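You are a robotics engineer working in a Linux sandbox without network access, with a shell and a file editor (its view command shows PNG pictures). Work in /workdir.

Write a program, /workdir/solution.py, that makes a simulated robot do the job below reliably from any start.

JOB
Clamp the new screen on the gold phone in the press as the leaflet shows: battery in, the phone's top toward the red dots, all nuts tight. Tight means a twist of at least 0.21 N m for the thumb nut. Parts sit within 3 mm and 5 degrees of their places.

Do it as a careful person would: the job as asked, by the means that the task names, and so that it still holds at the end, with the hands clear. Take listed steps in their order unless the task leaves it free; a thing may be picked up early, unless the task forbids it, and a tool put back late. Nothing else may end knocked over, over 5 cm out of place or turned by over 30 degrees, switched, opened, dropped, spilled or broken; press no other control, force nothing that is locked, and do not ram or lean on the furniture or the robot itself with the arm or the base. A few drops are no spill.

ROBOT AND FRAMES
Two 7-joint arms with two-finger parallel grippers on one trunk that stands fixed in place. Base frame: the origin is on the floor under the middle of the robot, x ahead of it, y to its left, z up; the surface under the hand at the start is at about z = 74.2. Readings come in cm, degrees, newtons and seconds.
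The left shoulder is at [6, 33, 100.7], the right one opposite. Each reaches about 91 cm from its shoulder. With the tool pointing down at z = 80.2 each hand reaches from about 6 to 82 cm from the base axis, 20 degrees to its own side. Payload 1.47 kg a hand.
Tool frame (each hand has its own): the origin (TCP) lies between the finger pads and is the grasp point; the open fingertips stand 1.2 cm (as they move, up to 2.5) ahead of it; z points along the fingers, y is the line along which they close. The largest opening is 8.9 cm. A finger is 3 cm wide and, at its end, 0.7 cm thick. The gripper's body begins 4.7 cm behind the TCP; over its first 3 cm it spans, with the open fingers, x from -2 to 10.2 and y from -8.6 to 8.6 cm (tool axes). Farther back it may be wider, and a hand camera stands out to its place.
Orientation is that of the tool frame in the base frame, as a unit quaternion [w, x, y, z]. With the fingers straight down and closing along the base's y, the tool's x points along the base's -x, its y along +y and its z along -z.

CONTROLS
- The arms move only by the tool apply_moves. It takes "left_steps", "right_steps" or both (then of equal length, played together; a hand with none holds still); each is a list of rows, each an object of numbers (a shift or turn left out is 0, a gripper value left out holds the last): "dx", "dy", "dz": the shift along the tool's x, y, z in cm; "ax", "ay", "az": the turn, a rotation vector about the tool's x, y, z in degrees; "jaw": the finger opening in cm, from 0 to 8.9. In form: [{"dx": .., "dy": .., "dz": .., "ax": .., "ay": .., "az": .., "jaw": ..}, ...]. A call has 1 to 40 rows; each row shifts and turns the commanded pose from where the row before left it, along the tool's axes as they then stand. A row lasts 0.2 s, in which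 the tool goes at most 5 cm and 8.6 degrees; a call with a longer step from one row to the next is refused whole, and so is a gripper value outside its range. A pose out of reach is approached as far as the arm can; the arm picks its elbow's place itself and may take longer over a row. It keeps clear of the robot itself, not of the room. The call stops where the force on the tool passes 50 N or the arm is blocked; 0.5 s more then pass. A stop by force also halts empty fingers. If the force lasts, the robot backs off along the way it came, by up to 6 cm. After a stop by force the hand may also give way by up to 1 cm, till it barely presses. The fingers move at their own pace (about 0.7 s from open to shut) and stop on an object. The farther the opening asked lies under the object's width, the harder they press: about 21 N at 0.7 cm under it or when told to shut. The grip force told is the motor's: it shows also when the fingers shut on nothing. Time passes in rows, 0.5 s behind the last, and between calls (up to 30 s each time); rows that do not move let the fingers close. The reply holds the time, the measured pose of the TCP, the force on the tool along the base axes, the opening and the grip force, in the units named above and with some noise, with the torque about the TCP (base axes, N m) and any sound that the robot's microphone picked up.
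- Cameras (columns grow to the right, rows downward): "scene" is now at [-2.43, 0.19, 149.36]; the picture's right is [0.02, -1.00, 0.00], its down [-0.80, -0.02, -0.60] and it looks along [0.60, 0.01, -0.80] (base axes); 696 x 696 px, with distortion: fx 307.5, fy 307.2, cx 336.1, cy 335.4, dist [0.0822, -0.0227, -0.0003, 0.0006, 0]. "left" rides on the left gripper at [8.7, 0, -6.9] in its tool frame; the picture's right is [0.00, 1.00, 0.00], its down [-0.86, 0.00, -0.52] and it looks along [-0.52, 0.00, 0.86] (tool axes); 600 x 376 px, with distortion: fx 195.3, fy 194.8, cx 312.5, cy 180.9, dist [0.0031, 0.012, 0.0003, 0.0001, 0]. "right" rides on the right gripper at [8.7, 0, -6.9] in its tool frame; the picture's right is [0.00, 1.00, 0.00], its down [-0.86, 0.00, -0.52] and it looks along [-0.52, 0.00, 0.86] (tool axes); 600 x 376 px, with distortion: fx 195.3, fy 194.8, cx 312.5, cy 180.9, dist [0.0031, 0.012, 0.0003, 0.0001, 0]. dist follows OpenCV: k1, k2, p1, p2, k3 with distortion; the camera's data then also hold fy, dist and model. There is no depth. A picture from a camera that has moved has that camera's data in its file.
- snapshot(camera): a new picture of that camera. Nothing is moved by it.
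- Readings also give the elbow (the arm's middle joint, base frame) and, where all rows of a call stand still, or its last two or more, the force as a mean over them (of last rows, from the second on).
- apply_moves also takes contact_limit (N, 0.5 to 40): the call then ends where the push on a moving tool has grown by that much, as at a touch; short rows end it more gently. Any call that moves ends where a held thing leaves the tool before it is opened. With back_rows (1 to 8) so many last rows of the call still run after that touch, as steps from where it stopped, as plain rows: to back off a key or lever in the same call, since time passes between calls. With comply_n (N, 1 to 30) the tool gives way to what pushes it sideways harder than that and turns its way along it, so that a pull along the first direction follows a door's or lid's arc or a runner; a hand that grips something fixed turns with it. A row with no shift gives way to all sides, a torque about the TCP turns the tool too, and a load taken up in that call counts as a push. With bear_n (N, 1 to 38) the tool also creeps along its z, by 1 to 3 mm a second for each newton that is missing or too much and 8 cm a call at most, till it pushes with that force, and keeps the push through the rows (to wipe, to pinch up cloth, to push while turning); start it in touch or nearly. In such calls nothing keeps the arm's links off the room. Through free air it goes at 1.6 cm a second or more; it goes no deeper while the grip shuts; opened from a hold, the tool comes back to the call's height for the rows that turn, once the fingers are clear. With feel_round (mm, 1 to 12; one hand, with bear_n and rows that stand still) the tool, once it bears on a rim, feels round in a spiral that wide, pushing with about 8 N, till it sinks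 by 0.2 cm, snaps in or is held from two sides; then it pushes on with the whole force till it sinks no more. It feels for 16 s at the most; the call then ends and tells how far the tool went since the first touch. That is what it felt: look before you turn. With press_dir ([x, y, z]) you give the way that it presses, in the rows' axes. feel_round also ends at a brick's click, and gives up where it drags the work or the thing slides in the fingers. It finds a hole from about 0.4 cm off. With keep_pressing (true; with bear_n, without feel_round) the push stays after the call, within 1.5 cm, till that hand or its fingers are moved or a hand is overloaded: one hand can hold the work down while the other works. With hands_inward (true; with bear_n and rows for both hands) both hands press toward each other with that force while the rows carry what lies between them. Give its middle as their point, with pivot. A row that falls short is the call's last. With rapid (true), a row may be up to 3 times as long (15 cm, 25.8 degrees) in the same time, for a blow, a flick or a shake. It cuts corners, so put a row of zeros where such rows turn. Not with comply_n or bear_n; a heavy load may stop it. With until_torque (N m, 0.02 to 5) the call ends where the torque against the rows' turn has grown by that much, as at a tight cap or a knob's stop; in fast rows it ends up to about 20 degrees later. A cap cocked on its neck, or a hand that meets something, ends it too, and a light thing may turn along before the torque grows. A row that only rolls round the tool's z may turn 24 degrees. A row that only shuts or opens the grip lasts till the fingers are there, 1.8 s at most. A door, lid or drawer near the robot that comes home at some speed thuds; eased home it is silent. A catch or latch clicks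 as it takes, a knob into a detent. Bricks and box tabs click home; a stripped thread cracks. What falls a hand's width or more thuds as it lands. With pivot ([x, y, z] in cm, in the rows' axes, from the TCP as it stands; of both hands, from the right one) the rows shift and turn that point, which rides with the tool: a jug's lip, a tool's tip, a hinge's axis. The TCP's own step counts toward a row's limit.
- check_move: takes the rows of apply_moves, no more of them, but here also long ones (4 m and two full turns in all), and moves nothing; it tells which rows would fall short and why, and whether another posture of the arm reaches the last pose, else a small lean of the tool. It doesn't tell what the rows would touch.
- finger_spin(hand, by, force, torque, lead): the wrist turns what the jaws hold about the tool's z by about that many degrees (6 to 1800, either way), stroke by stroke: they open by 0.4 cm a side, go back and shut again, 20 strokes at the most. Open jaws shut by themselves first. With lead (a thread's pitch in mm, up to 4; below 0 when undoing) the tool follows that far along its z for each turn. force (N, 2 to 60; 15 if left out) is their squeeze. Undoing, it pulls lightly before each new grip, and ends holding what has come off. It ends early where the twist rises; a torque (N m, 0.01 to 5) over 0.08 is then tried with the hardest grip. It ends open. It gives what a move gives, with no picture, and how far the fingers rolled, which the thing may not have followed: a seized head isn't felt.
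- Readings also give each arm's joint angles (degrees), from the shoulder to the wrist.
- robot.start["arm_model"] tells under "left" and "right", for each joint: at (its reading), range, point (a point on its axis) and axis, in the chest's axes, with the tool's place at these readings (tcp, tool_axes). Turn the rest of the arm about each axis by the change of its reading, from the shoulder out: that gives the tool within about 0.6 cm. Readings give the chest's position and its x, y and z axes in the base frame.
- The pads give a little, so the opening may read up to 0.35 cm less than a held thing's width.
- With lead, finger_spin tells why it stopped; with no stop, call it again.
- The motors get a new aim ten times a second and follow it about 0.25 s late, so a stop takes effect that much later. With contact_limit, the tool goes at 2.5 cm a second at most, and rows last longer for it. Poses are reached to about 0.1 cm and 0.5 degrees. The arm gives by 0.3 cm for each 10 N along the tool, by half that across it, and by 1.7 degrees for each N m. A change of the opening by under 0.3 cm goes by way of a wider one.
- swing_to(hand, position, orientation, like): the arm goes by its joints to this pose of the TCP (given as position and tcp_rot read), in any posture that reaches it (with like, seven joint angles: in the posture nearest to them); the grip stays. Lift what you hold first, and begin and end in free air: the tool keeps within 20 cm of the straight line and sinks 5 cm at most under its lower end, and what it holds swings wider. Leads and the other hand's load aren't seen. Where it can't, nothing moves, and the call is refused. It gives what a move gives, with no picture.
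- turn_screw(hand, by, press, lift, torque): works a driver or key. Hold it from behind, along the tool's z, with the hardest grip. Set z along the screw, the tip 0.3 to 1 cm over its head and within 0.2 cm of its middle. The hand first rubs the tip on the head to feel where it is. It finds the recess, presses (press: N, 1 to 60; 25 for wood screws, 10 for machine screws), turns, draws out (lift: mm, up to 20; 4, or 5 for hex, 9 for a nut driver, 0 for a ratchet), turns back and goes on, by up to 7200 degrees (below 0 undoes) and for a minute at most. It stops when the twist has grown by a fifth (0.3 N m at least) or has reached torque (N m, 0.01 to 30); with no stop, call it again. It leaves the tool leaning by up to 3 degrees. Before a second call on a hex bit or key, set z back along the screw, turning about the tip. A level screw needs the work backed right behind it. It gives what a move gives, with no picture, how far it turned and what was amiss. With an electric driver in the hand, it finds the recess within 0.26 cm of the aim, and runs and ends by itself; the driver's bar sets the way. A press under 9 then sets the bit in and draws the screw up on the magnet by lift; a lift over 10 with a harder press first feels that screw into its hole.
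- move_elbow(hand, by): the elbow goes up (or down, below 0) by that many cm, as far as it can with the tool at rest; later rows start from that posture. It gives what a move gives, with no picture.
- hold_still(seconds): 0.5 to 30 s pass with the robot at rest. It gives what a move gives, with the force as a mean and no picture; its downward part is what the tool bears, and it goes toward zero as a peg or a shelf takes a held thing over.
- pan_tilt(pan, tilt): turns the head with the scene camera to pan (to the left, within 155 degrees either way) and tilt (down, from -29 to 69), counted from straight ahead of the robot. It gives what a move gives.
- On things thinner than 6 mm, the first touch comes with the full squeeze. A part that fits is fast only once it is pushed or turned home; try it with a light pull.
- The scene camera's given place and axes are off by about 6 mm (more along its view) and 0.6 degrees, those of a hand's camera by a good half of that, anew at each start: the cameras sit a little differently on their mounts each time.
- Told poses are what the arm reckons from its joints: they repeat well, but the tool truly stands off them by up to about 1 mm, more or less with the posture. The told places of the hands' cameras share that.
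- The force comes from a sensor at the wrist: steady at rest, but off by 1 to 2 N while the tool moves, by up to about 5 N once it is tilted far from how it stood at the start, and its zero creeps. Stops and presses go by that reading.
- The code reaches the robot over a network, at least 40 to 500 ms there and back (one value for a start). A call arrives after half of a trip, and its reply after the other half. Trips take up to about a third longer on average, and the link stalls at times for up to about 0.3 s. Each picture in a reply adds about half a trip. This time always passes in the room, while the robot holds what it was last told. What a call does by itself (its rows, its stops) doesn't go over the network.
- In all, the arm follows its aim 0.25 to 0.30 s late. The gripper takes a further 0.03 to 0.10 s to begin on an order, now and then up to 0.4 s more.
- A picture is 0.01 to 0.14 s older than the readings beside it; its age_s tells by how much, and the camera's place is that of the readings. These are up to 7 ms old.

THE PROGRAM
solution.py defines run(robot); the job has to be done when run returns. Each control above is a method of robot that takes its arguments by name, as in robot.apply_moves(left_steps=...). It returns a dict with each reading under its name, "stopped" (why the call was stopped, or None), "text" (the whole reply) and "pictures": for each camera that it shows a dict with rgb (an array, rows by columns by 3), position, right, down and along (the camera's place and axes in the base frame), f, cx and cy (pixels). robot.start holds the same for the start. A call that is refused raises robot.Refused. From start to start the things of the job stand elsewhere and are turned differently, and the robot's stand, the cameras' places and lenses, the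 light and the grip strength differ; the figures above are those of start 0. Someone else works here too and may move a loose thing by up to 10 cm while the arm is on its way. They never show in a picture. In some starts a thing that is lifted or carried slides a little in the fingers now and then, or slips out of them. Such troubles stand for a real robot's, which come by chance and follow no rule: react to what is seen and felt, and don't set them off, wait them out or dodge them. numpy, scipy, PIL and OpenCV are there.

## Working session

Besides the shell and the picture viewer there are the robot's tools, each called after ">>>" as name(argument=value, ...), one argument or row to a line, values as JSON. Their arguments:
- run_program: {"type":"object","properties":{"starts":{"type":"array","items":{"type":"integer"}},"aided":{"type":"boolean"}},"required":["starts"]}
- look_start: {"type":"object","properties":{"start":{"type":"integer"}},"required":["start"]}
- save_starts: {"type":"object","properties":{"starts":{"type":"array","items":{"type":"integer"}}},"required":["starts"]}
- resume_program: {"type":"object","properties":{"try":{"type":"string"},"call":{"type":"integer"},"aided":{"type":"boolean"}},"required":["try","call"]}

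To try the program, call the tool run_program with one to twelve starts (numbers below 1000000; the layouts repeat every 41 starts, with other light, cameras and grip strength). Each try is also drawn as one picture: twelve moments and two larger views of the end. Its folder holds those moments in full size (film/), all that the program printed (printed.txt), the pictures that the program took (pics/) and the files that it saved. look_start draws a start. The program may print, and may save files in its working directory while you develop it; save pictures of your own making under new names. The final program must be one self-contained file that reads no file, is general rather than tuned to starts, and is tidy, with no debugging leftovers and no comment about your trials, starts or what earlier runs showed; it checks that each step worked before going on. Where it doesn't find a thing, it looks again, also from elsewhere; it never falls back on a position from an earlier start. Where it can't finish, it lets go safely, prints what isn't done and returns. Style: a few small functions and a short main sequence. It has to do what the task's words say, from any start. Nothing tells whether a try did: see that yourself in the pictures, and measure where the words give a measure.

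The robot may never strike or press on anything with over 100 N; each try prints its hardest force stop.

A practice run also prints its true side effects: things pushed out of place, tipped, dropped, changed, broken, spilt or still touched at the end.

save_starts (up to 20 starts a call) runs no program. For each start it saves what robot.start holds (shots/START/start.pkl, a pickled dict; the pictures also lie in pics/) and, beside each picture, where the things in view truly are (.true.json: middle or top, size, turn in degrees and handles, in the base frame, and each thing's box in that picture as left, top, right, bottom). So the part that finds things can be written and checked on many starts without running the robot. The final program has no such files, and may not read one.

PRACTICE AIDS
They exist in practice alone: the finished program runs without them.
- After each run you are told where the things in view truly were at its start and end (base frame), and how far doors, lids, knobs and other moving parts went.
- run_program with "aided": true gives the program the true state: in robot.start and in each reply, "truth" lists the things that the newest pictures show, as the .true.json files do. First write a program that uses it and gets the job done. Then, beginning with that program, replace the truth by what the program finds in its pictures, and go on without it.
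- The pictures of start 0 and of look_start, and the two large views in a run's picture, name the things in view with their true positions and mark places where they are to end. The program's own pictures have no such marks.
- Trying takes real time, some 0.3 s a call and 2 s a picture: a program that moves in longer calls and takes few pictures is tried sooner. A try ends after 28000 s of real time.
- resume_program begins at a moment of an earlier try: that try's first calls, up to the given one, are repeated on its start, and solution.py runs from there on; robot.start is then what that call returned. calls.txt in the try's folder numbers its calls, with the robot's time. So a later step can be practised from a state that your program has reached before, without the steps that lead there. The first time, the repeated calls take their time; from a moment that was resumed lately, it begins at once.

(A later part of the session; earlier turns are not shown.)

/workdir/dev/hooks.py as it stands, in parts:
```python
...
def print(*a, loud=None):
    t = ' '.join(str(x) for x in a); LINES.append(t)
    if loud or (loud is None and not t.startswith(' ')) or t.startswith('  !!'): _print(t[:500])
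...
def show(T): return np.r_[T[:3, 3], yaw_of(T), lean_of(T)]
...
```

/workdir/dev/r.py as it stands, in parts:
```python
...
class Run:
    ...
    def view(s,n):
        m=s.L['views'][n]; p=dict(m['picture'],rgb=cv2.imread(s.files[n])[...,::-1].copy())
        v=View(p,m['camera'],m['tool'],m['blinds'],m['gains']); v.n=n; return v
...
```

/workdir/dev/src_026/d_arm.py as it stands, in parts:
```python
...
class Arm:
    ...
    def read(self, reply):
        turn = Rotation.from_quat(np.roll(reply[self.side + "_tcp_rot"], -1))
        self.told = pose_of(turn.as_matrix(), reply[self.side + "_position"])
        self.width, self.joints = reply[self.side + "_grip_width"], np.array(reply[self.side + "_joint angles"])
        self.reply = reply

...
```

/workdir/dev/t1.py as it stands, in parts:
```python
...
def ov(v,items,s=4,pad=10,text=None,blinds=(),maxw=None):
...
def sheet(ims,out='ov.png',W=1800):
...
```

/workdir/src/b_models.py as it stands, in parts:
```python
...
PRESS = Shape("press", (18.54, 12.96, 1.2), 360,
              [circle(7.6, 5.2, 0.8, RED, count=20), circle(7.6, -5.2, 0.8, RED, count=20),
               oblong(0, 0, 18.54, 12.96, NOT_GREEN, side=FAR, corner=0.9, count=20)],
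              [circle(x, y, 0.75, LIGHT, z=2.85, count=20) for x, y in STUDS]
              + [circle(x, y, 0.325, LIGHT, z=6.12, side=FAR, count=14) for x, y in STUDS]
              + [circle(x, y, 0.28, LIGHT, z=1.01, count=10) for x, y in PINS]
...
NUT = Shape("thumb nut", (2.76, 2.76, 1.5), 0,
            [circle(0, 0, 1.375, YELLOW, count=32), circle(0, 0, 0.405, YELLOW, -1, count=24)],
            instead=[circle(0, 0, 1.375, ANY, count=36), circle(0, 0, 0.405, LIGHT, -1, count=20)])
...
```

>>> run_program(
  starts=[41,42,45,46,47,48,49,53,54,56,57,59],
)

```text
start 41: the program ran to its end; ended at 1514 s after 589 calls; force stops 0; side effects: none; picture: runs/030_start41/film.png
truly, at the start (base frame, cm): end stop middle [44.5, -17.6, 75.3], turned 128.0 degrees; end stop middle [61.4, -27.8, 75.3], turned 56.0 degrees; silicone pad middle [52.6, 19.8, 75.7], turned -88.0 degrees; silicone pad middle [68.6, 20.5, 75.7], turned -88.0 degrees; open phone middle [52.3, 28.8, 75.8], turned -88.0 degrees; flat battery pack middle [51.9, 37.8, 75.7], turned -88.0 degrees; new screen middle [68.2, 29.5, 75.6], turned -88.0 degrees; press plate middle [67.9, 38.4, 76.0], turned -88.0 degrees; clamp bar middle [51.1, -9.4, 74.8], turned -177.0 degrees; clamp bar middle [62.8, -14.1, 74.8], turned -83.0 degrees; rubber buffer middle [42.5, -26.8, 74.5], turned -136.0 degrees; rubber buffer middle [39.5, 3.3, 74.5], turned -31.0 degrees; rubber buffer middle [49.2, -3.0, 74.7], turned 153.0 degrees; rubber buffer middle [54.6, -23.3, 74.7], turned 118.0 degrees; thumb nut middle [81.6, -24.0, 74.7], turned 103.0 degrees; thumb nut middle [74.4, 4.6, 74.9], turned 148.0 degrees
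truly, at the end (base frame, cm): end stop middle [64.9, 4.5, 76.5], turned -90.0 degrees; end stop middle [51.2, 4.5, 76.5], turned 90.0 degrees; silicone pad middle [58.0, 4.5, 75.6], turned -90.0 degrees; silicone pad middle [58.0, 4.5, 77.1], turned -90.0 degrees; open phone middle [58.0, 4.4, 76.2], turned -90.0 degrees; new screen middle [58.1, 4.5, 76.7], turned -90.0 degrees; press plate middle [58.1, 4.5, 77.8], turned -90.0 degrees; clamp bar middle [61.7, 4.5, 78.9], turned -90.0 degrees; clamp bar middle [54.2, 4.6, 78.9], turned -90.0 degrees; rubber buffer middle [54.3, 9.4, 80.0], turned -121.0 degrees; rubber buffer middle [54.2, -0.3, 80.0], turned -43.0 degrees; rubber buffer middle [61.8, 9.3, 80.0], turned 88.0 degrees; rubber buffer middle [61.9, -0.2, 80.0], turned 128.0 degrees; thumb nut middle [54.2, 9.3, 81.2], turned -109.0 degrees; thumb nut middle [61.8, 9.3, 81.2], turned -124.0 degrees; thumb nut middle [54.2, -0.3, 81.2], turned -115.0 degrees
end call 589 real 2294

start 42: the program ran to its end; ended at 1882 s after 1077 calls; force stops 0; side effects: none; picture: runs/030_start42/film.png
truly, at the start (base frame, cm): end stop middle [37.5, -30.5, 75.1], turned -34.0 degrees; end stop middle [66.8, -20.2, 75.3], turned -56.0 degrees; silicone pad middle [51.0, 16.2, 75.7], turned -93.0 degrees; silicone pad middle [67.0, 15.5, 75.7], turned -93.0 degrees; open phone middle [51.4, 25.1, 75.8], turned -93.0 degrees; flat battery pack middle [51.8, 34.1, 75.7], turned -93.0 degrees; new screen middle [67.4, 24.4, 75.6], turned -93.0 degrees; press plate middle [67.7, 33.4, 76.0], turned -93.0 degrees; clamp bar middle [40.4, -17.3, 74.7], turned 1.0 degrees; clamp bar middle [57.3, -17.8, 74.8], turned 56.0 degrees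; rubber buffer middle [45.1, -30.0, 74.6], turned -120.0 degrees; rubber buffer middle [49.2, -41.1, 74.7], turned -71.0 degrees; rubber buffer middle [43.4, 3.5, 74.5], turned 38.0 degrees; rubber buffer middle [74.8, -23.3, 74.7], turned -28.0 degrees; thumb nut middle [37.8, 1.7, 74.7], turned 42.0 degrees; thumb nut middle [73.8, -7.4, 74.9], turned -110.0 degrees
truly, at the end (base frame, cm): end stop middle [51.2, -0.5, 76.5], turned 90.0 degrees; end stop middle [64.9, -0.4, 76.5], turned -90.0 degrees; silicone pad middle [58.1, -0.4, 75.6], turned -90.0 degrees; open phone middle [58.0, -0.4, 76.2], turned -90.0 degrees; press plate middle [58.0, -0.5, 77.8], turned -90.0 degrees; clamp bar middle [54.3, -0.4, 78.9], turned 90.0 degrees; clamp bar middle [61.7, -0.5, 78.9], turned 90.0 degrees; rubber buffer middle [54.2, -5.3, 80.0], turned -99.0 degrees; rubber buffer middle [54.2, 4.3, 80.0], turned -120.0 degrees; rubber buffer middle [61.8, 4.2, 80.0], turned 39.0 degrees; rubber buffer middle [61.7, -5.3, 80.0], turned -8.0 degrees; thumb nut middle [37.8, 1.7, 74.7], turned 42.0 degrees; thumb nut middle [73.8, -7.4, 74.9], turned -110.0 degrees; thumb nut middle [67.8, -12.4, 74.9], turned -124.0 degrees; thumb nut middle [48.6, 19.5, 76.1], turned 61.0 degrees; green mended phone middle [50.0, -49.0, 82.2], turned -180.0 degrees
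  !! insert: stopped in row 1 (left hand): the held thing left the tool; the commanded pose is now the measured one
Trying again: stopped in row 1 (left hand): the held thing left the tool; the commanded pose is now the measured one
 found battery [-0.49 -0.79  1.36 -3.03  4.38] 0.91 call 190
  !! take: the fingers did not get the battery
Trying again: the fingers did not get the battery
 found battery [-0.49 -0.89  1.31 -0.65  0.  ] 0.94 call 207
Trying again: stopped in row 12 (right hand): the held thing left the tool; the commanded pose is now the measured one
 found rubber buffer [ -6.78 -28.32  -0.12  -9.04   0.  ] 0.84 call 430
  !! take: the thumb nut is not where it was seen
Trying again: the thumb nut is not where it was seen
 found thumb nut [-20.14   1.34   2.43  14.47   0.  ] 0.62 call 560
  !! take: the thumb nut is not where it was seen
Trying again: the thumb nut is not where it was seen
 found thumb nut [-20.16   1.46   2.2    2.68   0.  ] 0.64 call 658
  !! take: the thumb nut is not where it was seen
Trying again: the thumb nut is not where it was seen
 found thumb nut [-20.14   1.4    2.3   -2.62   0.  ] 0.62 call 758
  !! take: the thumb nut is not where it was seen
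Trying again: the thumb nut is not where it was seen
 found thumb nut [-20.14   1.47   2.2    6.16   0.  ] 0.62 call 858
  !! take: the thumb nut is not where it was seen
Trying again: the thumb nut is not where it was seen
 found thumb nut [-20.16   1.42   2.31  -3.21   0.  ] 0.65 call 959
  !! take: the thumb nut is not where it was seen
Trying again: the thumb nut is not where it was seen
 found thumb nut [-20.13   1.37   2.39  -7.09   0.  ] 0.64 call 1060
  !! take: the thumb nut is not where it was seen
Trying again: the thumb nut is not where it was seen
The job is not done: the thumb nut is not in place
end call 1069 real 2595

start 45: the program ran to its end; ended at 1705 s after 585 calls; force stops 0; side effects: none; picture: runs/030_start45/film.png
truly, at the start (base frame, cm): end stop middle [51.3, -10.3, 75.3], turned -52.0 degrees; end stop middle [57.7, -23.5, 75.3], turned -31.0 degrees; silicone pad middle [48.0, 16.3, 75.7], turned -67.0 degrees; silicone pad middle [62.7, 22.6, 75.7], turned -67.0 degrees; open phone middle [44.5, 24.6, 75.7], turned -67.0 degrees; flat battery pack middle [40.9, 32.9, 75.6], turned -67.0 degrees; new screen middle [59.2, 30.9, 75.6], turned -67.0 degrees; press plate middle [55.6, 39.2, 75.9], turned -67.0 degrees; clamp bar middle [38.2, 2.0, 74.6], turned 63.0 degrees; clamp bar middle [35.9, -15.0, 74.6], turned 114.0 degrees; rubber buffer middle [72.5, 1.2, 74.7], turned 79.0 degrees; rubber buffer middle [65.7, -19.3, 74.7], turned -160.0 degrees; rubber buffer middle [43.1, -14.7, 74.5], turned -102.0 degrees; rubber buffer middle [64.8, -13.5, 74.7], turned -90.0 degrees; thumb nut middle [74.3, -8.6, 74.9], turned -61.0 degrees; thumb nut middle [71.0, -24.1, 74.9], turned 170.0 degrees
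truly, at the end (base frame, cm): end stop middle [64.9, 4.5, 76.5], turned -90.0 degrees; end stop middle [51.1, 4.5, 76.5], turned 90.0 degrees; press plate middle [58.1, 4.5, 77.8], turned -90.0 degrees; clamp bar middle [61.8, 4.6, 78.9], turned 90.0 degrees; clamp bar middle [54.2, 4.4, 78.9], turned 90.0 degrees; rubber buffer middle [61.8, 9.4, 80.0], turned 80.0 degrees; rubber buffer middle [61.8, -0.2, 80.0], turned -145.0 degrees; rubber buffer middle [54.3, 9.3, 80.0], turned -102.0 degrees; rubber buffer middle [54.2, -0.3, 80.0], turned -95.0 degrees; thumb nut middle [54.2, -0.3, 81.2], turned 10.0 degrees; thumb nut middle [54.2, 9.3, 81.2], turned -88.0 degrees; thumb nut middle [61.8, -0.3, 81.2], turned 110.0 degrees; thumb nut middle [61.8, 9.3, 81.2], turned -8.0 degrees; green mended phone middle [50.0, -44.0, 82.2], turned -180.0 degrees; purple mended phone middle [54.0, -44.0, 82.2], turned -180.0 degrees; parts board middle [51.8, 27.8, 74.8], turned -67.0 degrees
  !! take: the clamp bar is not where it was seen
Trying again: the clamp bar is not where it was seen
 found clamp bar [-29.01  -3.15  -0.27  68.64   0.  ] 1.0 call 269
end call 585 real 2532

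start 46: the program ran to its end; ended at 1916 s after 900 calls; force stops 0; side effects: none; picture: runs/030_start46/film.png
truly, at the start (base frame, cm): end stop middle [48.8, -21.0, 75.3], turned -157.0 degrees; end stop middle [45.7, -10.7, 75.1], turned 27.0 degrees; silicone pad middle [50.7, 15.1, 75.7], turned -79.0 degrees; silicone pad middle [66.3, 18.3, 75.7], turned -78.0 degrees; open phone middle [48.9, 23.9, 75.7], turned -79.0 degrees; flat battery pack middle [47.1, 32.7, 75.6], turned -78.0 degrees; new screen middle [64.5, 27.1, 75.6], turned -78.0 degrees; press plate middle [62.8, 35.9, 76.0], turned -78.0 degrees; clamp bar middle [62.6, -18.5, 74.8], turned 98.0 degrees; clamp bar middle [71.6, -31.3, 74.8], turned 35.0 degrees; rubber buffer middle [43.7, -35.6, 74.5], turned 149.0 degrees; rubber buffer middle [84.4, -31.3, 74.5], turned 45.0 degrees; rubber buffer middle [52.3, 7.9, 74.7], turned -28.0 degrees; rubber buffer middle [79.7, -13.2, 74.7], turned 5.0 degrees; thumb nut middle [55.9, -9.2, 74.9], turned 99.0 degrees; thumb nut middle [70.3, -17.6, 74.9], turned -21.0 degrees
truly, at the end (base frame, cm): end stop middle [56.2, -0.5, 76.5], turned 90.0 degrees; end stop middle [69.9, -0.5, 76.5], turned -90.0 degrees; silicone pad middle [63.1, -0.5, 77.1], turned -90.0 degrees; silicone pad middle [63.0, -0.5, 75.6], turned -90.0 degrees; open phone middle [63.1, -0.5, 76.2], turned -90.0 degrees; new screen middle [63.1, -0.5, 76.7], turned -90.0 degrees; press plate middle [63.1, -0.5, 77.8], turned -90.0 degrees; clamp bar middle [66.7, -0.6, 78.9], turned -90.0 degrees; clamp bar middle [64.6, -31.7, 75.2], turned 31.0 degrees; rubber buffer middle [43.7, -35.6, 74.5], turned 149.0 degrees; rubber buffer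 middle [84.4, -31.3, 74.5], turned 45.0 degrees; rubber buffer middle [52.3, 7.9, 74.7], turned -28.0 degrees; rubber buffer middle [79.7, -13.2, 74.7], turned 5.0 degrees; thumb nut middle [55.9, -9.2, 74.9], turned 99.0 degrees; thumb nut middle [70.3, -17.6, 74.9], turned -21.0 degrees; thumb nut middle [89.8, -25.2, 74.7], turned 9.0 degrees
  !! insert: stopped in row 10 (right hand): the held thing left the tool; the commanded pose is now the measured one
Trying again: stopped in row 10 (right hand): the held thing left the tool; the commanded pose is now the measured one
  !! look_for: the clamp bar is not to be seen
Trying again: the clamp bar is not to be seen
  !! look_for: the clamp bar is not to be seen
Trying again: the clamp bar is not to be seen
  !! look_for: the clamp bar is not to be seen
Trying again: the clamp bar is not to be seen
 found clamp bar [  3.78   0.51   5.27 -90.08  14.88] 0.63 call 625
  !! take: the fingers did not get the clamp bar
Trying again: the fingers did not get the clamp bar
  !! look_for: the clamp bar is not to be seen
Trying again: the clamp bar is not to be seen
  !! look_for: the clamp bar is not to be seen
Trying again: the clamp bar is not to be seen
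  !! look_for: the clamp bar is not to be seen
Trying again: the clamp bar is not to be seen
The job is not done: the clamp bar is not in place
end call 900 real 2562

start 47: the program ran to its end; ended at 1708 s after 677 calls; force stops 0; side effects: none; picture: runs/030_start47/film.png
truly, at the start (base frame, cm): end stop middle [51.9, -19.2, 75.3], turned -87.0 degrees; end stop middle [62.5, -22.5, 75.3], turned -21.0 degrees; silicone pad middle [42.3, 29.7, 75.6], turned -83.0 degrees; silicone pad middle [58.2, 31.5, 75.7], turned -83.0 degrees; open phone middle [41.3, 38.6, 75.7], turned -83.0 degrees; flat battery pack middle [40.3, 47.6, 75.6], turned -83.0 degrees; new screen middle [57.2, 40.5, 75.6], turned -83.0 degrees; press plate middle [56.1, 49.4, 76.0], turned -83.0 degrees; clamp bar middle [66.3, 2.6, 74.8], turned -125.0 degrees; clamp bar middle [27.9, 0.3, 74.6], turned -109.0 degrees; rubber buffer middle [41.3, 9.9, 74.5], turned 112.0 degrees; rubber buffer middle [57.1, -3.3, 74.7], turned 138.0 degrees; rubber buffer middle [42.6, -8.5, 74.5], turned -127.0 degrees; rubber buffer middle [43.7, 2.8, 74.5], turned 142.0 degrees; thumb nut middle [67.1, -11.5, 74.9], turned 165.0 degrees; thumb nut middle [59.2, -9.6, 74.9], turned 33.0 degrees
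truly, at the end (base frame, cm): end stop middle [64.9, 14.5, 76.5], turned -90.0 degrees; end stop middle [51.1, 14.5, 76.5], turned 90.0 degrees; press plate middle [58.0, 14.5, 77.8], turned -90.0 degrees; clamp bar middle [61.9, 14.4, 78.9], turned 90.0 degrees; clamp bar middle [54.3, 14.5, 78.9], turned -90.0 degrees; rubber buffer middle [54.1, 19.3, 80.0], turned 158.0 degrees; rubber buffer middle [54.1, 9.7, 80.0], turned 142.0 degrees; thumb nut middle [61.8, 9.7, 81.2], turned -110.0 degrees; thumb nut middle [54.2, 9.7, 81.2], turned 104.0 degrees; thumb nut middle [61.8, 19.3, 81.2], turned 176.0 degrees; thumb nut middle [54.2, 19.3, 81.2], turned -60.0 degrees; green mended phone middle [50.0, -34.0, 82.2], turned -180.0 degrees; purple mended phone middle [54.0, -34.0, 82.2], turned -180.0 degrees; parts board middle [49.2, 39.5, 74.8], turned -83.0 degrees; red mended phone middle [58.0, -34.0, 82.2], turned -180.0 degrees; blue mended phone middle [62.0, -34.0, 82.2], turned -180.0 degrees
  !! take: the end stop is not where it was seen
Trying again: the end stop is not where it was seen
 found end stop [-10.07 -36.5    1.06  87.12   0.  ] 0.99 call 83
Trying again: stopped in row 11 (right hand): the held thing left the tool; the commanded pose is now the measured one
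 found end stop [-14.15 -29.44   0.91  97.43   0.  ] 1.0 call 101
  !! insert: stopped in row 1 (right hand): the held thing left the tool; the commanded pose is now the measured one
Trying again: stopped in row 1 (right hand): the held thing left the tool; the commanded pose is now the measured one
 found clamp bar [-30.1  -14.22  -0.25  68.59   0.  ] 1.0 call 355
  !! insert: stopped in row 9 (left hand): the held thing left the tool; the commanded pose is now the measured one
Trying again: stopped in row 9 (left hand): the held thing left the tool; the commanded pose is now the measured one
 found thumb nut [ -9.25 -11.44   0.37  -2.08   0.  ] 1.0 call 630
end call 677 real 2513

start 48: the program ran to its end; ended at 75 s after 46 calls; force stops 0; side effects: none; picture: runs/030_start48/film.png
truly, at the start (base frame, cm): end stop middle [47.0, -26.8, 75.3], turned 57.0 degrees; end stop middle [56.3, -36.3, 75.3], turned -22.0 degrees; silicone pad middle [44.9, 13.9, 75.6], turned -90.0 degrees; silicone pad middle [60.9, 14.0, 75.7], turned -90.0 degrees; open phone middle [44.8, 22.9, 75.7], turned -90.0 degrees; flat battery pack middle [44.8, 31.9, 75.6], turned -90.0 degrees; new screen middle [60.8, 23.0, 75.6], turned -90.0 degrees; press plate middle [60.8, 32.0, 76.0], turned -90.0 degrees; clamp bar middle [69.8, -17.3, 74.8], turned 40.0 degrees; clamp bar middle [71.1, -31.7, 74.8], turned -62.0 degrees; rubber buffer middle [43.6, 1.7, 74.5], turned -72.0 degrees; rubber buffer middle [59.4, -13.8, 74.7], turned -154.0 degrees; rubber buffer middle [39.2, -13.7, 74.5], turned 173.0 degrees; rubber buffer middle [54.8, -22.0, 74.7], turned -130.0 degrees; thumb nut middle [70.5, -4.5, 74.9], turned -29.0 degrees; thumb nut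 middle [50.6, -13.3, 74.9], turned 67.0 degrees
truly, at the end (base frame, cm): end stop middle [47.0, -26.8, 75.3], turned 57.0 degrees; end stop middle [56.3, -36.3, 75.3], turned -22.0 degrees; silicone pad middle [44.9, 13.9, 75.6], turned -90.0 degrees; silicone pad middle [60.9, 14.0, 75.7], turned -90.0 degrees; open phone middle [44.8, 22.9, 75.7], turned -90.0 degrees; flat battery pack middle [44.8, 31.9, 75.6], turned -90.0 degrees; new screen middle [60.8, 23.0, 75.6], turned -90.0 degrees; press plate middle [60.8, 32.0, 76.0], turned -90.0 degrees; clamp bar middle [69.8, -17.3, 74.8], turned 40.0 degrees; clamp bar middle [71.1, -31.7, 74.8], turned -62.0 degrees; rubber buffer middle [43.6, 1.7, 74.5], turned -72.0 degrees; rubber buffer middle [59.4, -13.8, 74.7], turned -154.0 degrees; rubber buffer middle [39.2, -13.7, 74.5], turned 173.0 degrees; rubber buffer middle [54.8, -22.0, 74.7], turned -130.0 degrees; thumb nut middle [70.5, -4.5, 74.9], turned -29.0 degrees; thumb nut middle [50.6, -13.3, 74.9], turned 67.0 degrees
  !! calibrate: the right camera does not see the press
The job is not done: the right camera does not see the press
end call 46 real 89

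start 49: the program ran to its end; ended at 3518 s after 785 calls; force stops 0; side effects: none; picture: runs/030_start49/film.png
truly, at the start (base frame, cm): end stop middle [39.4, -0.1, 75.1], turned 43.0 degrees; end stop middle [62.9, -33.3, 75.3], turned -173.0 degrees; silicone pad middle [55.1, 16.5, 75.7], turned -66.0 degrees; silicone pad middle [69.7, 22.9, 75.7], turned -66.0 degrees; open phone middle [51.5, 24.7, 75.8], turned -66.0 degrees; flat battery pack middle [47.8, 33.0, 75.6], turned -66.0 degrees; new screen middle [66.1, 31.2, 75.6], turned -66.0 degrees; press plate middle [62.5, 39.4, 75.9], turned -66.0 degrees; clamp bar middle [40.8, -23.8, 74.6], turned -111.0 degrees; clamp bar middle [78.7, -34.2, 74.8], turned -162.0 degrees; rubber buffer middle [40.6, -7.3, 74.5], turned -180.0 degrees; rubber buffer middle [61.6, -26.5, 74.7], turned 139.0 degrees; rubber buffer middle [48.6, -27.5, 74.5], turned -176.0 degrees; rubber buffer middle [49.9, -13.5, 74.6], turned -56.0 degrees; thumb nut middle [71.1, -3.6, 74.9], turned -22.0 degrees; thumb nut middle [76.7, -4.0, 74.9], turned 37.0 degrees
truly, at the end (base frame, cm): end stop middle [69.9, 4.5, 76.5], turned -90.0 degrees; end stop middle [56.2, 4.5, 76.5], turned 90.0 degrees; press plate middle [63.1, 4.5, 77.8], turned -90.0 degrees; clamp bar middle [66.8, 4.4, 78.9], turned 90.0 degrees; clamp bar middle [59.2, 4.6, 78.9], turned -90.0 degrees; rubber buffer middle [59.2, -0.3, 80.0], turned 171.0 degrees; rubber buffer middle [66.9, -0.3, 80.0], turned -42.0 degrees; rubber buffer middle [59.3, 9.3, 80.0], turned -166.0 degrees; rubber buffer middle [66.8, 9.3, 80.0], turned -39.0 degrees; thumb nut middle [66.8, 9.3, 81.2], turned -8.0 degrees; thumb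 nut middle [76.7, -4.0, 74.9], turned 37.0 degrees; thumb nut middle [59.2, -0.3, 81.2], turned -170.0 degrees; thumb nut middle [66.8, -0.3, 81.3], turned -123.0 degrees; green mended phone middle [55.0, -44.0, 82.2], turned -180.0 degrees; purple mended phone middle [59.0, -44.0, 82.2], turned -180.0 degrees; parts board middle [58.8, 28.0, 74.8], turned -66.0 degrees
  !! insert: stopped in row 8 (left hand): the held thing left the tool; the commanded pose is now the measured one
Trying again: stopped in row 8 (left hand): the held thing left the tool; the commanded pose is now the measured one
 found press plate [-0.34 34.99  0.83 24.99  0.  ] 0.89 call 255
  !! insert: stopped in row 7 (left hand): the held thing left the tool; the commanded pose is now the measured one
Trying again: stopped in row 7 (left hand): the held thing left the tool; the commanded pose is now the measured one
 found thumb nut [ -9.81 -15.2    0.27  -2.85   0.  ] 1.0 call 454
  !! insert: stopped in row 10 (right hand): the held thing left the tool; the commanded pose is now the measured one
Trying again: stopped in row 10 (right hand): the held thing left the tool; the commanded pose is now the measured one
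 found thumb nut [  0.03 -14.55  -0.17  -0.07   0.  ] 0.79 call 557
  !! insert: the thumb nut has moved in the fingers
Trying again: the thumb nut has moved in the fingers
 found thumb nut [-10.05 -15.07   0.    -1.75   0.  ] 0.96 call 583
  !! take: the thumb nut is not where it was seen
Trying again: the thumb nut is not where it was seen
 found thumb nut [-10.06 -15.1   -0.15  -0.03   0.  ] 0.88 call 593
  !! tighten: a thumb nut does not get tight
Trying again: a thumb nut does not get tight
 found thumb nut [ 3.8  -4.88  6.15  0.49  0.  ] 0.76 call 650
  !! tighten: a thumb nut does not get tight
Trying again: a thumb nut does not get tight
 found thumb nut [ 3.74 -4.76  6.13 -0.31  0.  ] 0.74 call 686
  !! tighten: a thumb nut does not get tight
Trying again: a thumb nut does not get tight
 found thumb nut [ 3.83 -4.79  6.07 -0.19  0.  ] 0.73 call 718
  !! tighten: a thumb nut does not get tight
Trying again: a thumb nut does not get tight
 found thumb nut [ 3.81 -4.87  6.16  0.    0.  ] 0.76 call 751
  !! tighten: a thumb nut does not get tight
Trying again: a thumb nut does not get tight
The job is not done: the thumb nut is not in place
end call 785 real 4814

start 53: the program ran to its end; ended at 1614 s after 591 calls; force stops 0; side effects: none; picture: runs/030_start53/film.png
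truly, at the start (base frame, cm): end stop middle [49.1, -2.4, 75.3], turned 77.0 degrees; end stop middle [42.3, -24.7, 75.3], turned 175.0 degrees; silicone pad middle [46.9, 22.0, 75.7], turned -80.0 degrees; silicone pad middle [62.6, 24.8, 75.7], turned -80.0 degrees; open phone middle [45.3, 30.9, 75.7], turned -80.0 degrees; flat battery pack middle [43.7, 39.7, 75.6], turned -80.0 degrees; new screen middle [61.0, 33.6, 75.6], turned -80.0 degrees; press plate middle [59.5, 42.5, 76.0], turned -80.0 degrees; clamp bar middle [78.7, -20.7, 74.8], turned -159.0 degrees; clamp bar middle [65.8, -5.9, 74.8], turned -58.0 degrees; rubber buffer middle [41.4, 5.7, 74.5], turned 143.0 degrees; rubber buffer middle [88.8, -18.7, 74.5], turned 119.0 degrees; rubber buffer middle [55.8, -3.7, 74.7], turned -136.0 degrees; rubber buffer middle [59.0, -20.1, 74.7], turned 150.0 degrees; thumb nut middle [71.8, 6.5, 74.9], turned -133.0 degrees; thumb nut middle [38.9, -7.7, 74.7], turned 3.0 degrees
truly, at the end (base frame, cm): end stop middle [64.9, 9.5, 76.5], turned -90.0 degrees; end stop middle [51.2, 9.5, 76.5], turned 90.0 degrees; press plate middle [58.0, 9.5, 77.8], turned -90.0 degrees; clamp bar middle [54.3, 9.6, 78.9], turned -90.0 degrees; clamp bar middle [61.9, 9.6, 78.9], turned 90.0 degrees; rubber buffer middle [54.3, 4.7, 80.0], turned 141.0 degrees; rubber buffer middle [54.2, 14.4, 80.0], turned -179.0 degrees; rubber buffer middle [61.9, 14.3, 80.0], turned -134.0 degrees; rubber buffer middle [61.8, 4.7, 80.0], turned 169.0 degrees; thumb nut middle [61.8, 14.3, 81.2], turned -30.0 degrees; thumb nut middle [54.2, 4.7, 81.2], turned 73.0 degrees; thumb nut middle [61.8, 4.7, 81.2], turned 93.0 degrees; thumb nut middle [54.2, 14.3, 81.2],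 turned -35.0 degrees; green mended phone middle [50.0, -39.0, 82.2], turned -180.0 degrees; purple mended phone middle [54.0, -39.0, 82.2], turned -180.0 degrees; parts board middle [53.2, 32.3, 74.8], turned -80.0 degrees
end call 591 real 2466

start 54: the program ran to its end; ended at 2154 s after 1195 calls; force stops 0; side effects: none; picture: runs/030_start54/film.png
truly, at the start (base frame, cm): end stop middle [45.8, -14.8, 75.3], turned 156.0 degrees; end stop middle [55.2, -18.9, 75.3], turned -70.0 degrees; silicone pad middle [54.1, 14.8, 75.8], turned -81.0 degrees; silicone pad middle [69.8, 17.4, 75.8], turned -81.0 degrees; open phone middle [52.6, 23.7, 75.9], turned -81.0 degrees; flat battery pack middle [51.1, 32.6, 75.7], turned -81.0 degrees; new screen middle [68.4, 26.3, 75.6], turned -81.0 degrees; press plate middle [66.9, 35.2, 75.9], turned -81.0 degrees; clamp bar middle [65.8, -21.4, 74.8], turned -105.0 degrees; clamp bar middle [85.5, -30.3, 74.6], turned 1.0 degrees; rubber buffer middle [74.3, -9.5, 74.7], turned -140.0 degrees; rubber buffer middle [34.0, -11.7, 74.5], turned 1.0 degrees; rubber buffer middle [45.7, -30.4, 74.7], turned -70.0 degrees; rubber buffer middle [71.4, -24.5, 74.7], turned 49.0 degrees; thumb nut middle [66.5, -31.4, 74.9], turned 114.0 degrees; thumb nut middle [40.2, -28.0, 74.7], turned 136.0 degrees
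truly, at the end (base frame, cm): end stop middle [51.1, -0.5, 76.5], turned 90.0 degrees; end stop middle [64.9, -0.5, 76.5], turned -90.0 degrees; silicone pad middle [58.0, -0.5, 75.6], turned -90.0 degrees; silicone pad middle [58.0, -0.5, 77.1], turned -90.0 degrees; open phone middle [58.1, -0.5, 76.2], turned -90.0 degrees; new screen middle [58.0, -0.5, 76.7], turned -90.0 degrees; press plate middle [58.1, -0.5, 77.8], turned -90.0 degrees; clamp bar middle [61.7, -0.4, 78.9], turned -90.0 degrees; clamp bar middle [81.9, -32.7, 75.1], turned 3.0 degrees; rubber buffer middle [74.3, -9.5, 74.7], turned -140.0 degrees; rubber buffer middle [34.0, -11.7, 74.5], turned 1.0 degrees; rubber buffer middle [45.7, -30.4, 74.7], turned -70.0 degrees; rubber buffer middle [71.4, -24.5, 74.7], turned 49.0 degrees; thumb nut middle [66.5, -31.4, 74.9], turned 114.0 degrees; thumb nut middle [40.2, -28.0, 74.7], turned 136.0 degrees; thumb nut middle [69.0, -8.9, 74.9], turned 132.0 degrees
  !! insert: stopped in row 9 (right hand): the held thing left the tool; the commanded pose is now the measured one
Trying again: stopped in row 9 (right hand): the held thing left the tool; the commanded pose is now the measured one
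  !! look_for: the clamp bar is not to be seen
Trying again: the clamp bar is not to be seen
  !! look_for: the clamp bar is not to be seen
Trying again: the clamp bar is not to be seen
  !! look_for: the clamp bar is not to be seen
Trying again: the clamp bar is not to be seen
  !! look_for: the clamp bar is not to be seen
Trying again: the clamp bar is not to be seen
  !! look_for: the clamp bar is not to be seen
Trying again: the clamp bar is not to be seen
  !! look_for: the clamp bar is not to be seen
Trying again: the clamp bar is not to be seen
  !! look_for: the clamp bar is not to be seen
Trying again: the clamp bar is not to be seen
The job is not done: the clamp bar is not in place
The right hand is not back: a pose was out of reach
end call 1162 real 2793

start 56: the program ran to its end; ended at 1740 s after 650 calls; force stops 0; side effects: none; picture: runs/030_start56/film.png
truly, at the start (base frame, cm): end stop middle [61.1, -5.3, 75.3], turned 169.0 degrees; end stop middle [81.7, -15.5, 75.3], turned 7.0 degrees; silicone pad middle [53.9, 23.2, 75.7], turned -88.0 degrees; silicone pad middle [69.9, 23.8, 75.7], turned -88.0 degrees; open phone middle [53.6, 32.2, 75.7], turned -88.0 degrees; flat battery pack middle [53.3, 41.2, 75.6], turned -88.0 degrees; new screen middle [69.5, 32.8, 75.6], turned -88.0 degrees; press plate middle [69.2, 41.8, 76.0], turned -88.0 degrees; clamp bar middle [38.8, -7.6, 74.6], turned -96.0 degrees; clamp bar middle [54.4, -19.6, 74.8], turned 33.0 degrees; rubber buffer middle [45.3, 6.7, 74.5], turned -43.0 degrees; rubber buffer middle [74.8, 6.7, 74.7], turned 124.0 degrees; rubber buffer middle [75.7, -28.5, 74.6], turned 155.0 degrees; rubber buffer middle [47.6, -1.9, 74.5], turned -179.0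 degrees; thumb nut middle [67.1, -15.9, 74.9], turned -4.0 degrees; thumb nut middle [77.4, -9.4, 74.9], turned -78.0 degrees
truly, at the end (base frame, cm): end stop middle [69.9, 9.5, 76.5], turned -90.0 degrees; end stop middle [56.1, 9.5, 76.5], turned 90.0 degrees; press plate middle [62.9, 9.5, 77.8], turned -90.0 degrees; clamp bar middle [59.2, 9.6, 78.9], turned -89.0 degrees; clamp bar middle [66.7, 9.4, 78.9], turned -90.0 degrees; rubber buffer middle [66.9, 4.7, 80.0], turned -43.0 degrees; rubber buffer middle [59.3, 14.3, 80.0], turned 97.0 degrees; rubber buffer middle [59.3, 4.8, 80.0], turned 178.0 degrees; thumb nut middle [59.2, 14.3, 81.2], turned 94.0 degrees; thumb nut middle [66.8, 4.7, 81.2], turned 56.0 degrees; thumb nut middle [66.8, 14.3, 81.2], turned -172.0 degrees; thumb nut middle [59.2, 4.7, 81.2], turned -152.0 degrees; green mended phone middle [55.0, -39.0, 82.2], turned -180.0 degrees; purple mended phone middle [59.0, -39.0, 82.2], turned -180.0 degrees; parts board middle [61.6, 32.5, 74.8], turned -88.0 degrees; red mended phone middle [63.0, -39.0, 82.2], turned -180.0 degrees
  !! take: the end stop is not where it was seen
Trying again: the end stop is not where it was seen
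 found end stop [ 12.57 -31.13   1.03 139.08   0.  ] 1.0 call 106
end call 650 real 2551

start 57: the program ran to its end; ended at 1640 s after 642 calls; force stops 0; side effects: none; picture: runs/030_start57/film.png
truly, at the start (base frame, cm): end stop middle [38.6, -20.2, 75.1], turned 124.0 degrees; end stop middle [59.0, -9.1, 75.3], turned 166.0 degrees; silicone pad middle [54.9, 22.8, 75.8], turned -104.0 degrees; silicone pad middle [70.4, 18.9, 75.8], turned -104.0 degrees; open phone middle [57.1, 31.6, 75.8], turned -104.0 degrees; flat battery pack middle [59.3, 40.3, 75.7], turned -104.0 degrees; new screen middle [72.6, 27.6, 75.6], turned -104.0 degrees; press plate middle [74.8, 36.4, 76.0], turned -104.0 degrees; clamp bar middle [61.0, -32.6, 74.8], turned -16.0 degrees; clamp bar middle [47.9, 0.0, 74.6], turned -78.0 degrees; rubber buffer middle [58.4, -3.5, 74.7], turned -12.0 degrees; rubber buffer middle [78.9, -21.3, 74.7], turned -21.0 degrees; rubber buffer middle [67.4, -6.2, 74.7], turned -67.0 degrees; rubber buffer middle [54.8, -15.8, 74.7], turned -49.0 degrees; thumb nut middle [76.5, -12.3, 74.9], turned 16.0 degrees; thumb nut middle [62.7, -17.7, 74.9], turned 18.0 degrees
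truly, at the end (base frame, cm): end stop middle [56.2, 4.5, 76.5], turned 90.0 degrees; end stop middle [69.9, 4.5, 76.5], turned -90.0 degrees; press plate middle [63.0, 4.6, 77.8], turned -90.0 degrees; clamp bar middle [59.2, 4.5, 78.9], turned 90.0 degrees; clamp bar middle [66.8, 4.5, 78.9], turned -89.0 degrees; rubber buffer middle [66.8, 9.3, 80.0], turned 51.0 degrees; rubber buffer middle [59.2, 9.3, 80.0], turned -7.0 degrees; rubber buffer middle [59.2, -0.4, 80.0], turned -96.0 degrees; rubber buffer middle [66.8, -0.2, 80.0], turned -52.0 degrees; thumb nut middle [66.8, 9.3, 81.2], turned 157.0 degrees; thumb nut middle [59.2, -0.3, 81.2], turned 119.0 degrees; thumb nut middle [66.8, -0.3, 81.2], turned -72.0 degrees; thumb nut middle [59.2, 9.3, 81.2], turned -145.0 degrees; green mended phone middle [55.0, -44.0, 82.2], turned -180.0 degrees; purple mended phone middle [59.0, -44.0, 82.2], turned -180.0 degrees; parts board middle [64.8, 29.6, 74.8], turned -104.0 degrees
  !! insert: stopped in row 1 (left hand): the held thing left the tool; the commanded pose is now the measured one
Trying again: stopped in row 1 (left hand): the held thing left the tool; the commanded pose is now the measured one
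 found press plate [ 11.82  31.84   1.   -14.21   0.  ] 0.96 call 253
  !! insert: stopped in row 16 (left hand): the held thing left the tool; the commanded pose is now the measured one
Trying again: stopped in row 16 (left hand): the held thing left the tool; the commanded pose is now the measured one
 found thumb nut [-15.78  -9.11   0.11   2.88   0.  ] 0.98 call 436
end call 642 real 2448

start 59: the program ran to its end; ended at 512 s after 289 calls; force stops 0; side effects: none; picture: runs/030_start59/film.png
truly, at the start (base frame, cm): end stop middle [74.3, -31.0, 75.3], turned -5.0 degrees; end stop middle [38.1, 3.8, 75.1], turned 137.0 degrees; silicone pad middle [52.5, 22.0, 75.8], turned -96.0 degrees; silicone pad middle [68.4, 20.2, 75.8], turned -96.0 degrees; open phone middle [53.5, 31.0, 75.8], turned -96.0 degrees; flat battery pack middle [54.5, 39.9, 75.7], turned -96.0 degrees; new screen middle [69.4, 29.2, 75.6], turned -96.0 degrees; press plate middle [70.4, 38.1, 76.0], turned -96.0 degrees; clamp bar middle [56.0, -27.3, 74.8], turned -13.0 degrees; clamp bar middle [68.7, -11.9, 74.8], turned -109.0 degrees; rubber buffer middle [71.8, -24.3, 74.7], turned -44.0 degrees; rubber buffer middle [53.4, -3.3, 74.7], turned 35.0 degrees; rubber buffer middle [71.1, 0.6, 74.7], turned -34.0 degrees; rubber buffer middle [47.8, 5.4, 74.7], turned 113.0 degrees; thumb nut middle [51.6, -34.9, 74.9], turned -121.0 degrees; thumb nut middle [34.2, -8.3, 74.7], turned 0.0 degrees
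truly, at the end (base frame, cm): end stop middle [51.2, 4.5, 76.5], turned 90.0 degrees; end stop middle [64.8, 4.5, 76.5], turned -90.0 degrees; silicone pad middle [68.4, 20.2, 75.7], turned -96.0 degrees; open phone middle [58.0, 4.5, 76.2], turned -90.0 degrees; flat battery pack middle [57.5, 2.7, 76.6], turned -90.0 degrees; new screen middle [69.4, 29.2, 75.6], turned -96.0 degrees; press plate middle [70.4, 38.1, 76.0], turned -96.0 degrees; clamp bar middle [56.0, -27.3, 74.8], turned -13.0 degrees; clamp bar middle [68.7, -11.9, 74.8], turned -109.0 degrees; rubber buffer middle [71.8, -24.3, 74.7], turned -44.0 degrees; rubber buffer middle [53.0, -12.9, 74.7], turned 51.0 degrees; rubber buffer middle [71.1, 0.6, 74.7], turned -34.0 degrees; rubber buffer middle [47.8, 5.4, 74.7], turned 113.0 degrees; thumb nut middle [51.6, -34.9, 74.9], turned -121.0 degrees; thumb nut middle [34.2, -8.3, 74.7], turned 0.0 degrees; thumb nut middle [47.8, -6.3, 74.9], turned -164.0 degrees
  !! insert: stopped in row 17 (left hand): the held thing left the tool; the commanded pose is now the measured one
Trying again: stopped in row 17 (left hand): the held thing left the tool; the commanded pose is now the measured one
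 found battery [-0.53 -1.8   1.4  -0.06  8.69] 0.97 call 187
  !! take: something is in the way to the battery
Trying again: something is in the way to the battery
 found battery [-0.5  -1.81  1.34 -0.01  8.86] 0.95 call 204
  !! take: something is in the way to the battery
Trying again: something is in the way to the battery
 found battery [-0.51 -1.85  1.41  0.29  6.13] 0.95 call 220
  !! take: something is in the way to the battery
Trying again: something is in the way to the battery
 found battery [-0.51 -1.82  1.38  0.01  8.41] 0.97 call 233
  !! take: something is in the way to the battery
Trying again: something is in the way to the battery
 found battery [-0.5  -1.85  1.41  0.34  6.18] 0.96 call 251
  !! take: something is in the way to the battery
Trying again: something is in the way to the battery
 found battery [-0.49 -1.81  1.42 -0.07 11.27] 0.98 call 267
  !! take: something is in the way to the battery
Trying again: something is in the way to the battery
 found battery [-0.49 -1.81  1.41 -0.05  8.18] 0.95 call 280
  !! take: something is in the way to the battery
Trying again: something is in the way to the battery
The job is not done: the battery is not in place
end call 289 real 657
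```

```bash
cd /workdir && grep -E "fit calibrate|calibrated|fit find_press" runs/030_start48/log.txt | cut -c1-150; python - <<'E'
exec(open('dev/r.py').read().split("if __name__")[0])
R=Run('30_48'); ns=[n for n,m in R.L['views'].items() if m['side']=='right']; print(ns,[R.L['views'][n]['gains'] for n in ns[:2]])
ims=[]
for n in ns[-5:]:
    v=R.view(n); ims.append(ov(v,[(PRESS,np.eye(4))],s=1,pad=300,text=str(n)))
R=Run('30_42'); f=[f for f in R.fits if f['who']=='find_again' and f['shape']=='thumb nut'][0]; print(f['views'],f['q'],show(f['guess']),show(f['pose']))
ims.append(ov(R.view(f['views'][-1]),[(NUT,f['guess'])],s=2,pad=75))
sheet(ims)
E
```

```text
    fit find_press [6] press q0.92 [-1.78 -0.29  1.13 -0.29] d[-0.18  0.31  1.13] [ 0.   0.  -0.3]
    fit calibrate [9] press q0.96 [ 0.09 -0.2   0.01 -0.11] d[0.04 0.05 0.01] [ 0.1 -0.1 -0.1]
    fit calibrate [12] press q0.87 [-0.79 -0.71 -0.18 -0.09] d[ 0.06 -0.01 -0.18] [-0.1 -0.  -0.1]
    fit calibrate [15] press q0.93 [-0.01 -0.83 -0.19 -0.1 ] d[ 0.09  0.02 -0.19] [-0.1 -0.2 -0.1]
    fit calibrate [18] press q0.90 [ 0.36  0.01 -0.2  -0.13] d[ 0.01 -0.04 -0.2 ] [ 0.1 -0.  -0.1]
    fit calibrate [21] press q0.93 [-0.25  0.49 -0.18 -0.07] d[-0.   -0.16 -0.18] [ 0.2  0.  -0.1]
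  calibrated left [57.94 -0.44 75.4   0.23  0.  ] [-0.01  0.09  1.15] [-0.05  0.39 -0.51] [1.02 0.98 1.  ]
    fit calibrate [33] press q0.94 [-0.24  0.   -1.8   0.16] d[ 0.31 -0.05 -1.8 ] [ 0.3 -0.2  0.2]
    fit calibrate [35] press q0.97 [ 0.09  0.07 -1.86  0.21] d[ 0.94  0.62 -1.86] [-0.2 -0.2  0.2]
    fit calibrate [38] press q0.93 [-0.36  0.06 -1.81  0.11] d[ 0.19  0.01 -1.81] [-0.1 -0.5  0.1]
    fit calibrate [41] press q0.26 [-0.89  0.26 -0.65 -0.65] d[ 0.41 -0.09 -0.65] [-1.3  0.9 -0.6]
    fit calibrate [44] press q0.25 [-1.81  0.27  0.32 -0.81] d[-0.06  0.07  0.32] [-1.1  1.2 -0.8]
[4, 33, 35, 38, 41, 44] [array([1., 1., 1.]), array([1.02, 0.99, 0.99])]
[456] 1.0 [14.26 -1.68  0.22 -0.    0.  ] [14.2  -1.7   0.32 -0.    0.58]
```

View /workdir/ov.png

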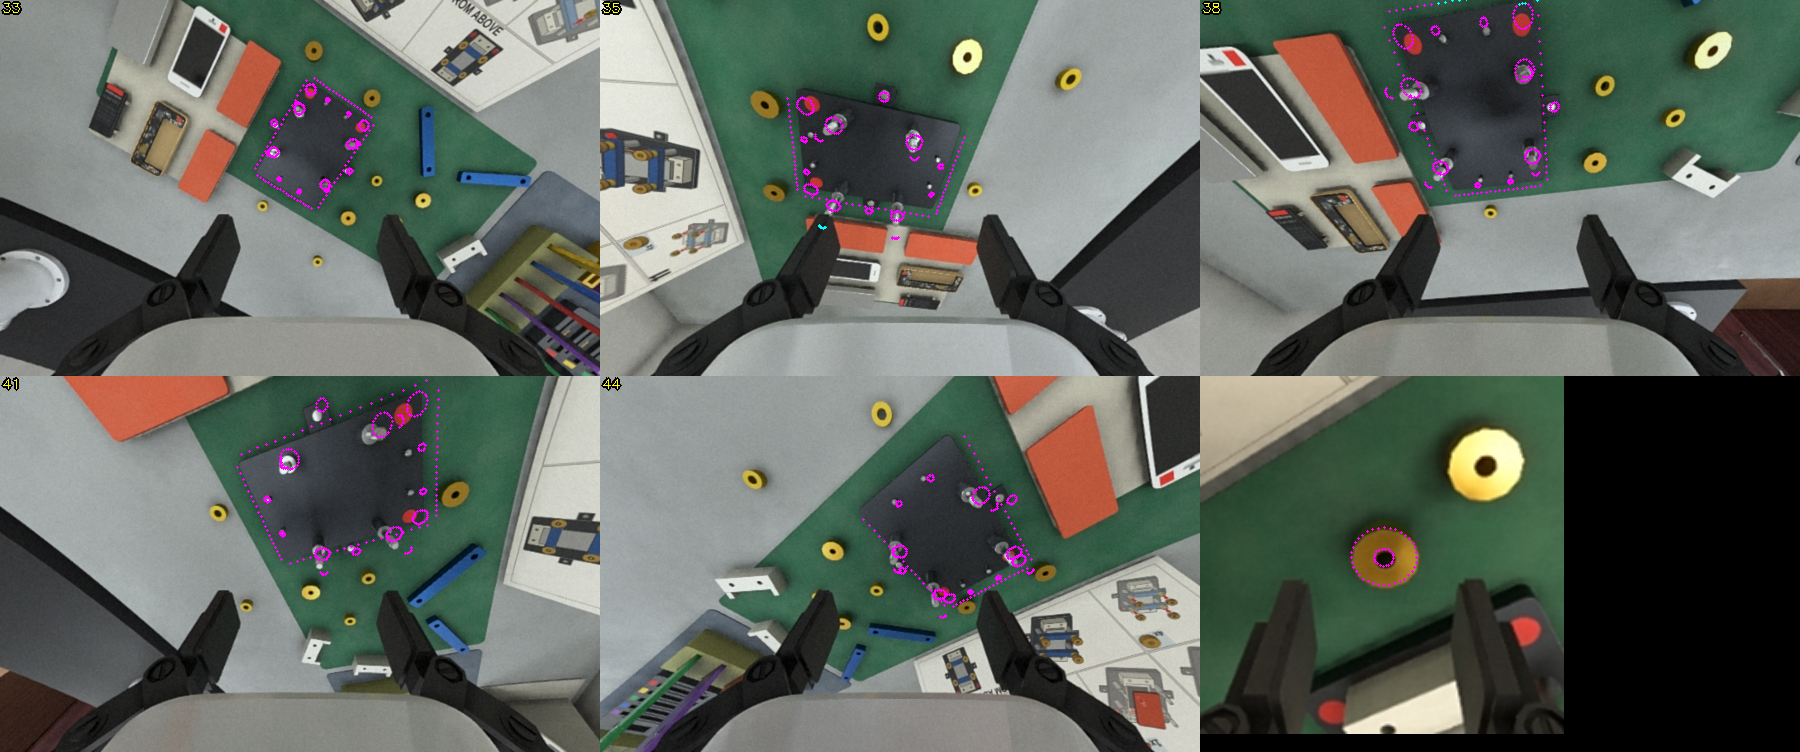

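```bash
cd /workdir && grep -E "stock thumb" runs/030_start42/log.txt; awk '/== step 14/{p=1} p' runs/030_start42/log.txt | grep -v swing_to | sed -e 's/ F\[.*STOP/ STOP/' -e 's/ F\[.*//' | cut -c1-150 | head -22;  grep -E "^ found|== step" runs/030_start42/log.txt | tail -9 | head -4; tail -5 runs/030_start42/calls.txt
```

```text
    stock thumb nut [14.26 -1.68  0.22 -0.  ] 0.94
    stock thumb nut [15.89 -6.93  0.21  0.  ] 0.93
    stock thumb nut [  9.8  -11.96   0.23   0.  ] 0.92
    stock thumb nut [-20.1    2.08   0.18   0.  ] 0.88
 == step 14 thumb nut call 451 t 569/700 real 912
  plan thumb nut [14.26 -1.68  0.22 -0.  ] left yaw 330 tilt 8 open 4.359999999999999 -> [-10.  -15.    0.2 -19.3] False
    #452 t702 l take/jaw [-2.01 33.01 26.08  0.08  0.26] w4.4 g0.1
    #453 t707 r travel/travel/follow [-21.96 -40.1   27.06  -0.1    0.  ] w2.72 g0.1
    #455 t713 l take/travel/follow [ 14.36  -1.71   6.77 -29.99   7.88] w4.4 g0.1
    best find_again [456] thumb nut q1.00 [14.2  -1.7   0.32 -0.    0.58] d[-0.06 -0.02  0.1 ] [ 0.3  0.5 -0. ]
    #457 t714 l align/move/follow [ 14.37  -1.85   6.92 -29.99   7.99] w4.4 g0.0
    #458 t716 l take/lower [ 14.33  -1.81   3.56 -29.88   7.99] w4.4 g0.1
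    best find_again [456, 459] thumb nut q1.00 [14.21 -1.7   0.33 -0.    0.43] d[ 0.01 -0.    0.  ] [0.  0.4 0. ]
    #460 t719 l take/lower [ 14.33  -1.83   1.95 -29.88   7.99] w4.4 g0.1
    #461 t720 l take/jaw [ 14.33  -1.83   1.96 -29.88   7.99] w2.76 g21.6
    #462 t722 l take/move/follow [ 14.33  -1.82   3.94 -29.88   7.99] w2.76 g22.1
  took 2.76 [-0.4   0.    1.59]
    #463 t726 l put_down/travel/follow [-2.04 33.   26.09 -0.03  0.26] w1.88 g0.1
    #465 t733 l put_down/travel/follow [ -9.91 -15.19   4.04 -49.17   7.8 ] w1.88 g0.0
    #467 t735 l put_down/travel/follow [ -9.89 -15.06   3.8  -49.41   8.15] w1.88 g0.0
    #468 t738 l put_down/lower [ -9.85 -15.13   1.49 -49.31   8.  ] w1.92 g0.1 STOP row 13 (left hand): touch
    #469 t739 l put_down/let_go/jaw [ -9.85 -15.13   1.49 -49.31   8.  ] w3.6 g0.0
    #470 t741 l let_go/move/follow [ -9.88 -15.08   3.61 -49.31   8.  ] w3.6 g0.0
  plan thumb nut [-10.  -15.    0.2 -19.3] right yaw 30 tilt 0 open 4.359999999999999 -> [ 3.8   4.8   6.55 90.  ] True
    #471 t742 r take/jaw [-21.98 -39.99  27.03   0.02   0.26] w4.32 g0.2
    #472 t748 l travel/travel/follow [-1.97 33.07 25.99 -0.15  0.16] w3.6 g0.1
 == step 13 rubber buffer call 413 t 569/639 real 840
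 found rubber buffer [ -6.78 -28.32  -0.12  -9.04   0.  ] 0.84 call 430
 == step 14 thumb nut call 451 t 569/700 real 912
 found thumb nut [-20.14   1.34   2.43  14.47   0.  ] 0.62 call 560
1065 1875.3 s swing_to
1066 1875.4 s snapshot
1067 1876.5 s apply_moves
1068 1880.6 s apply_moves
1069 1882.0 s swing_to
```

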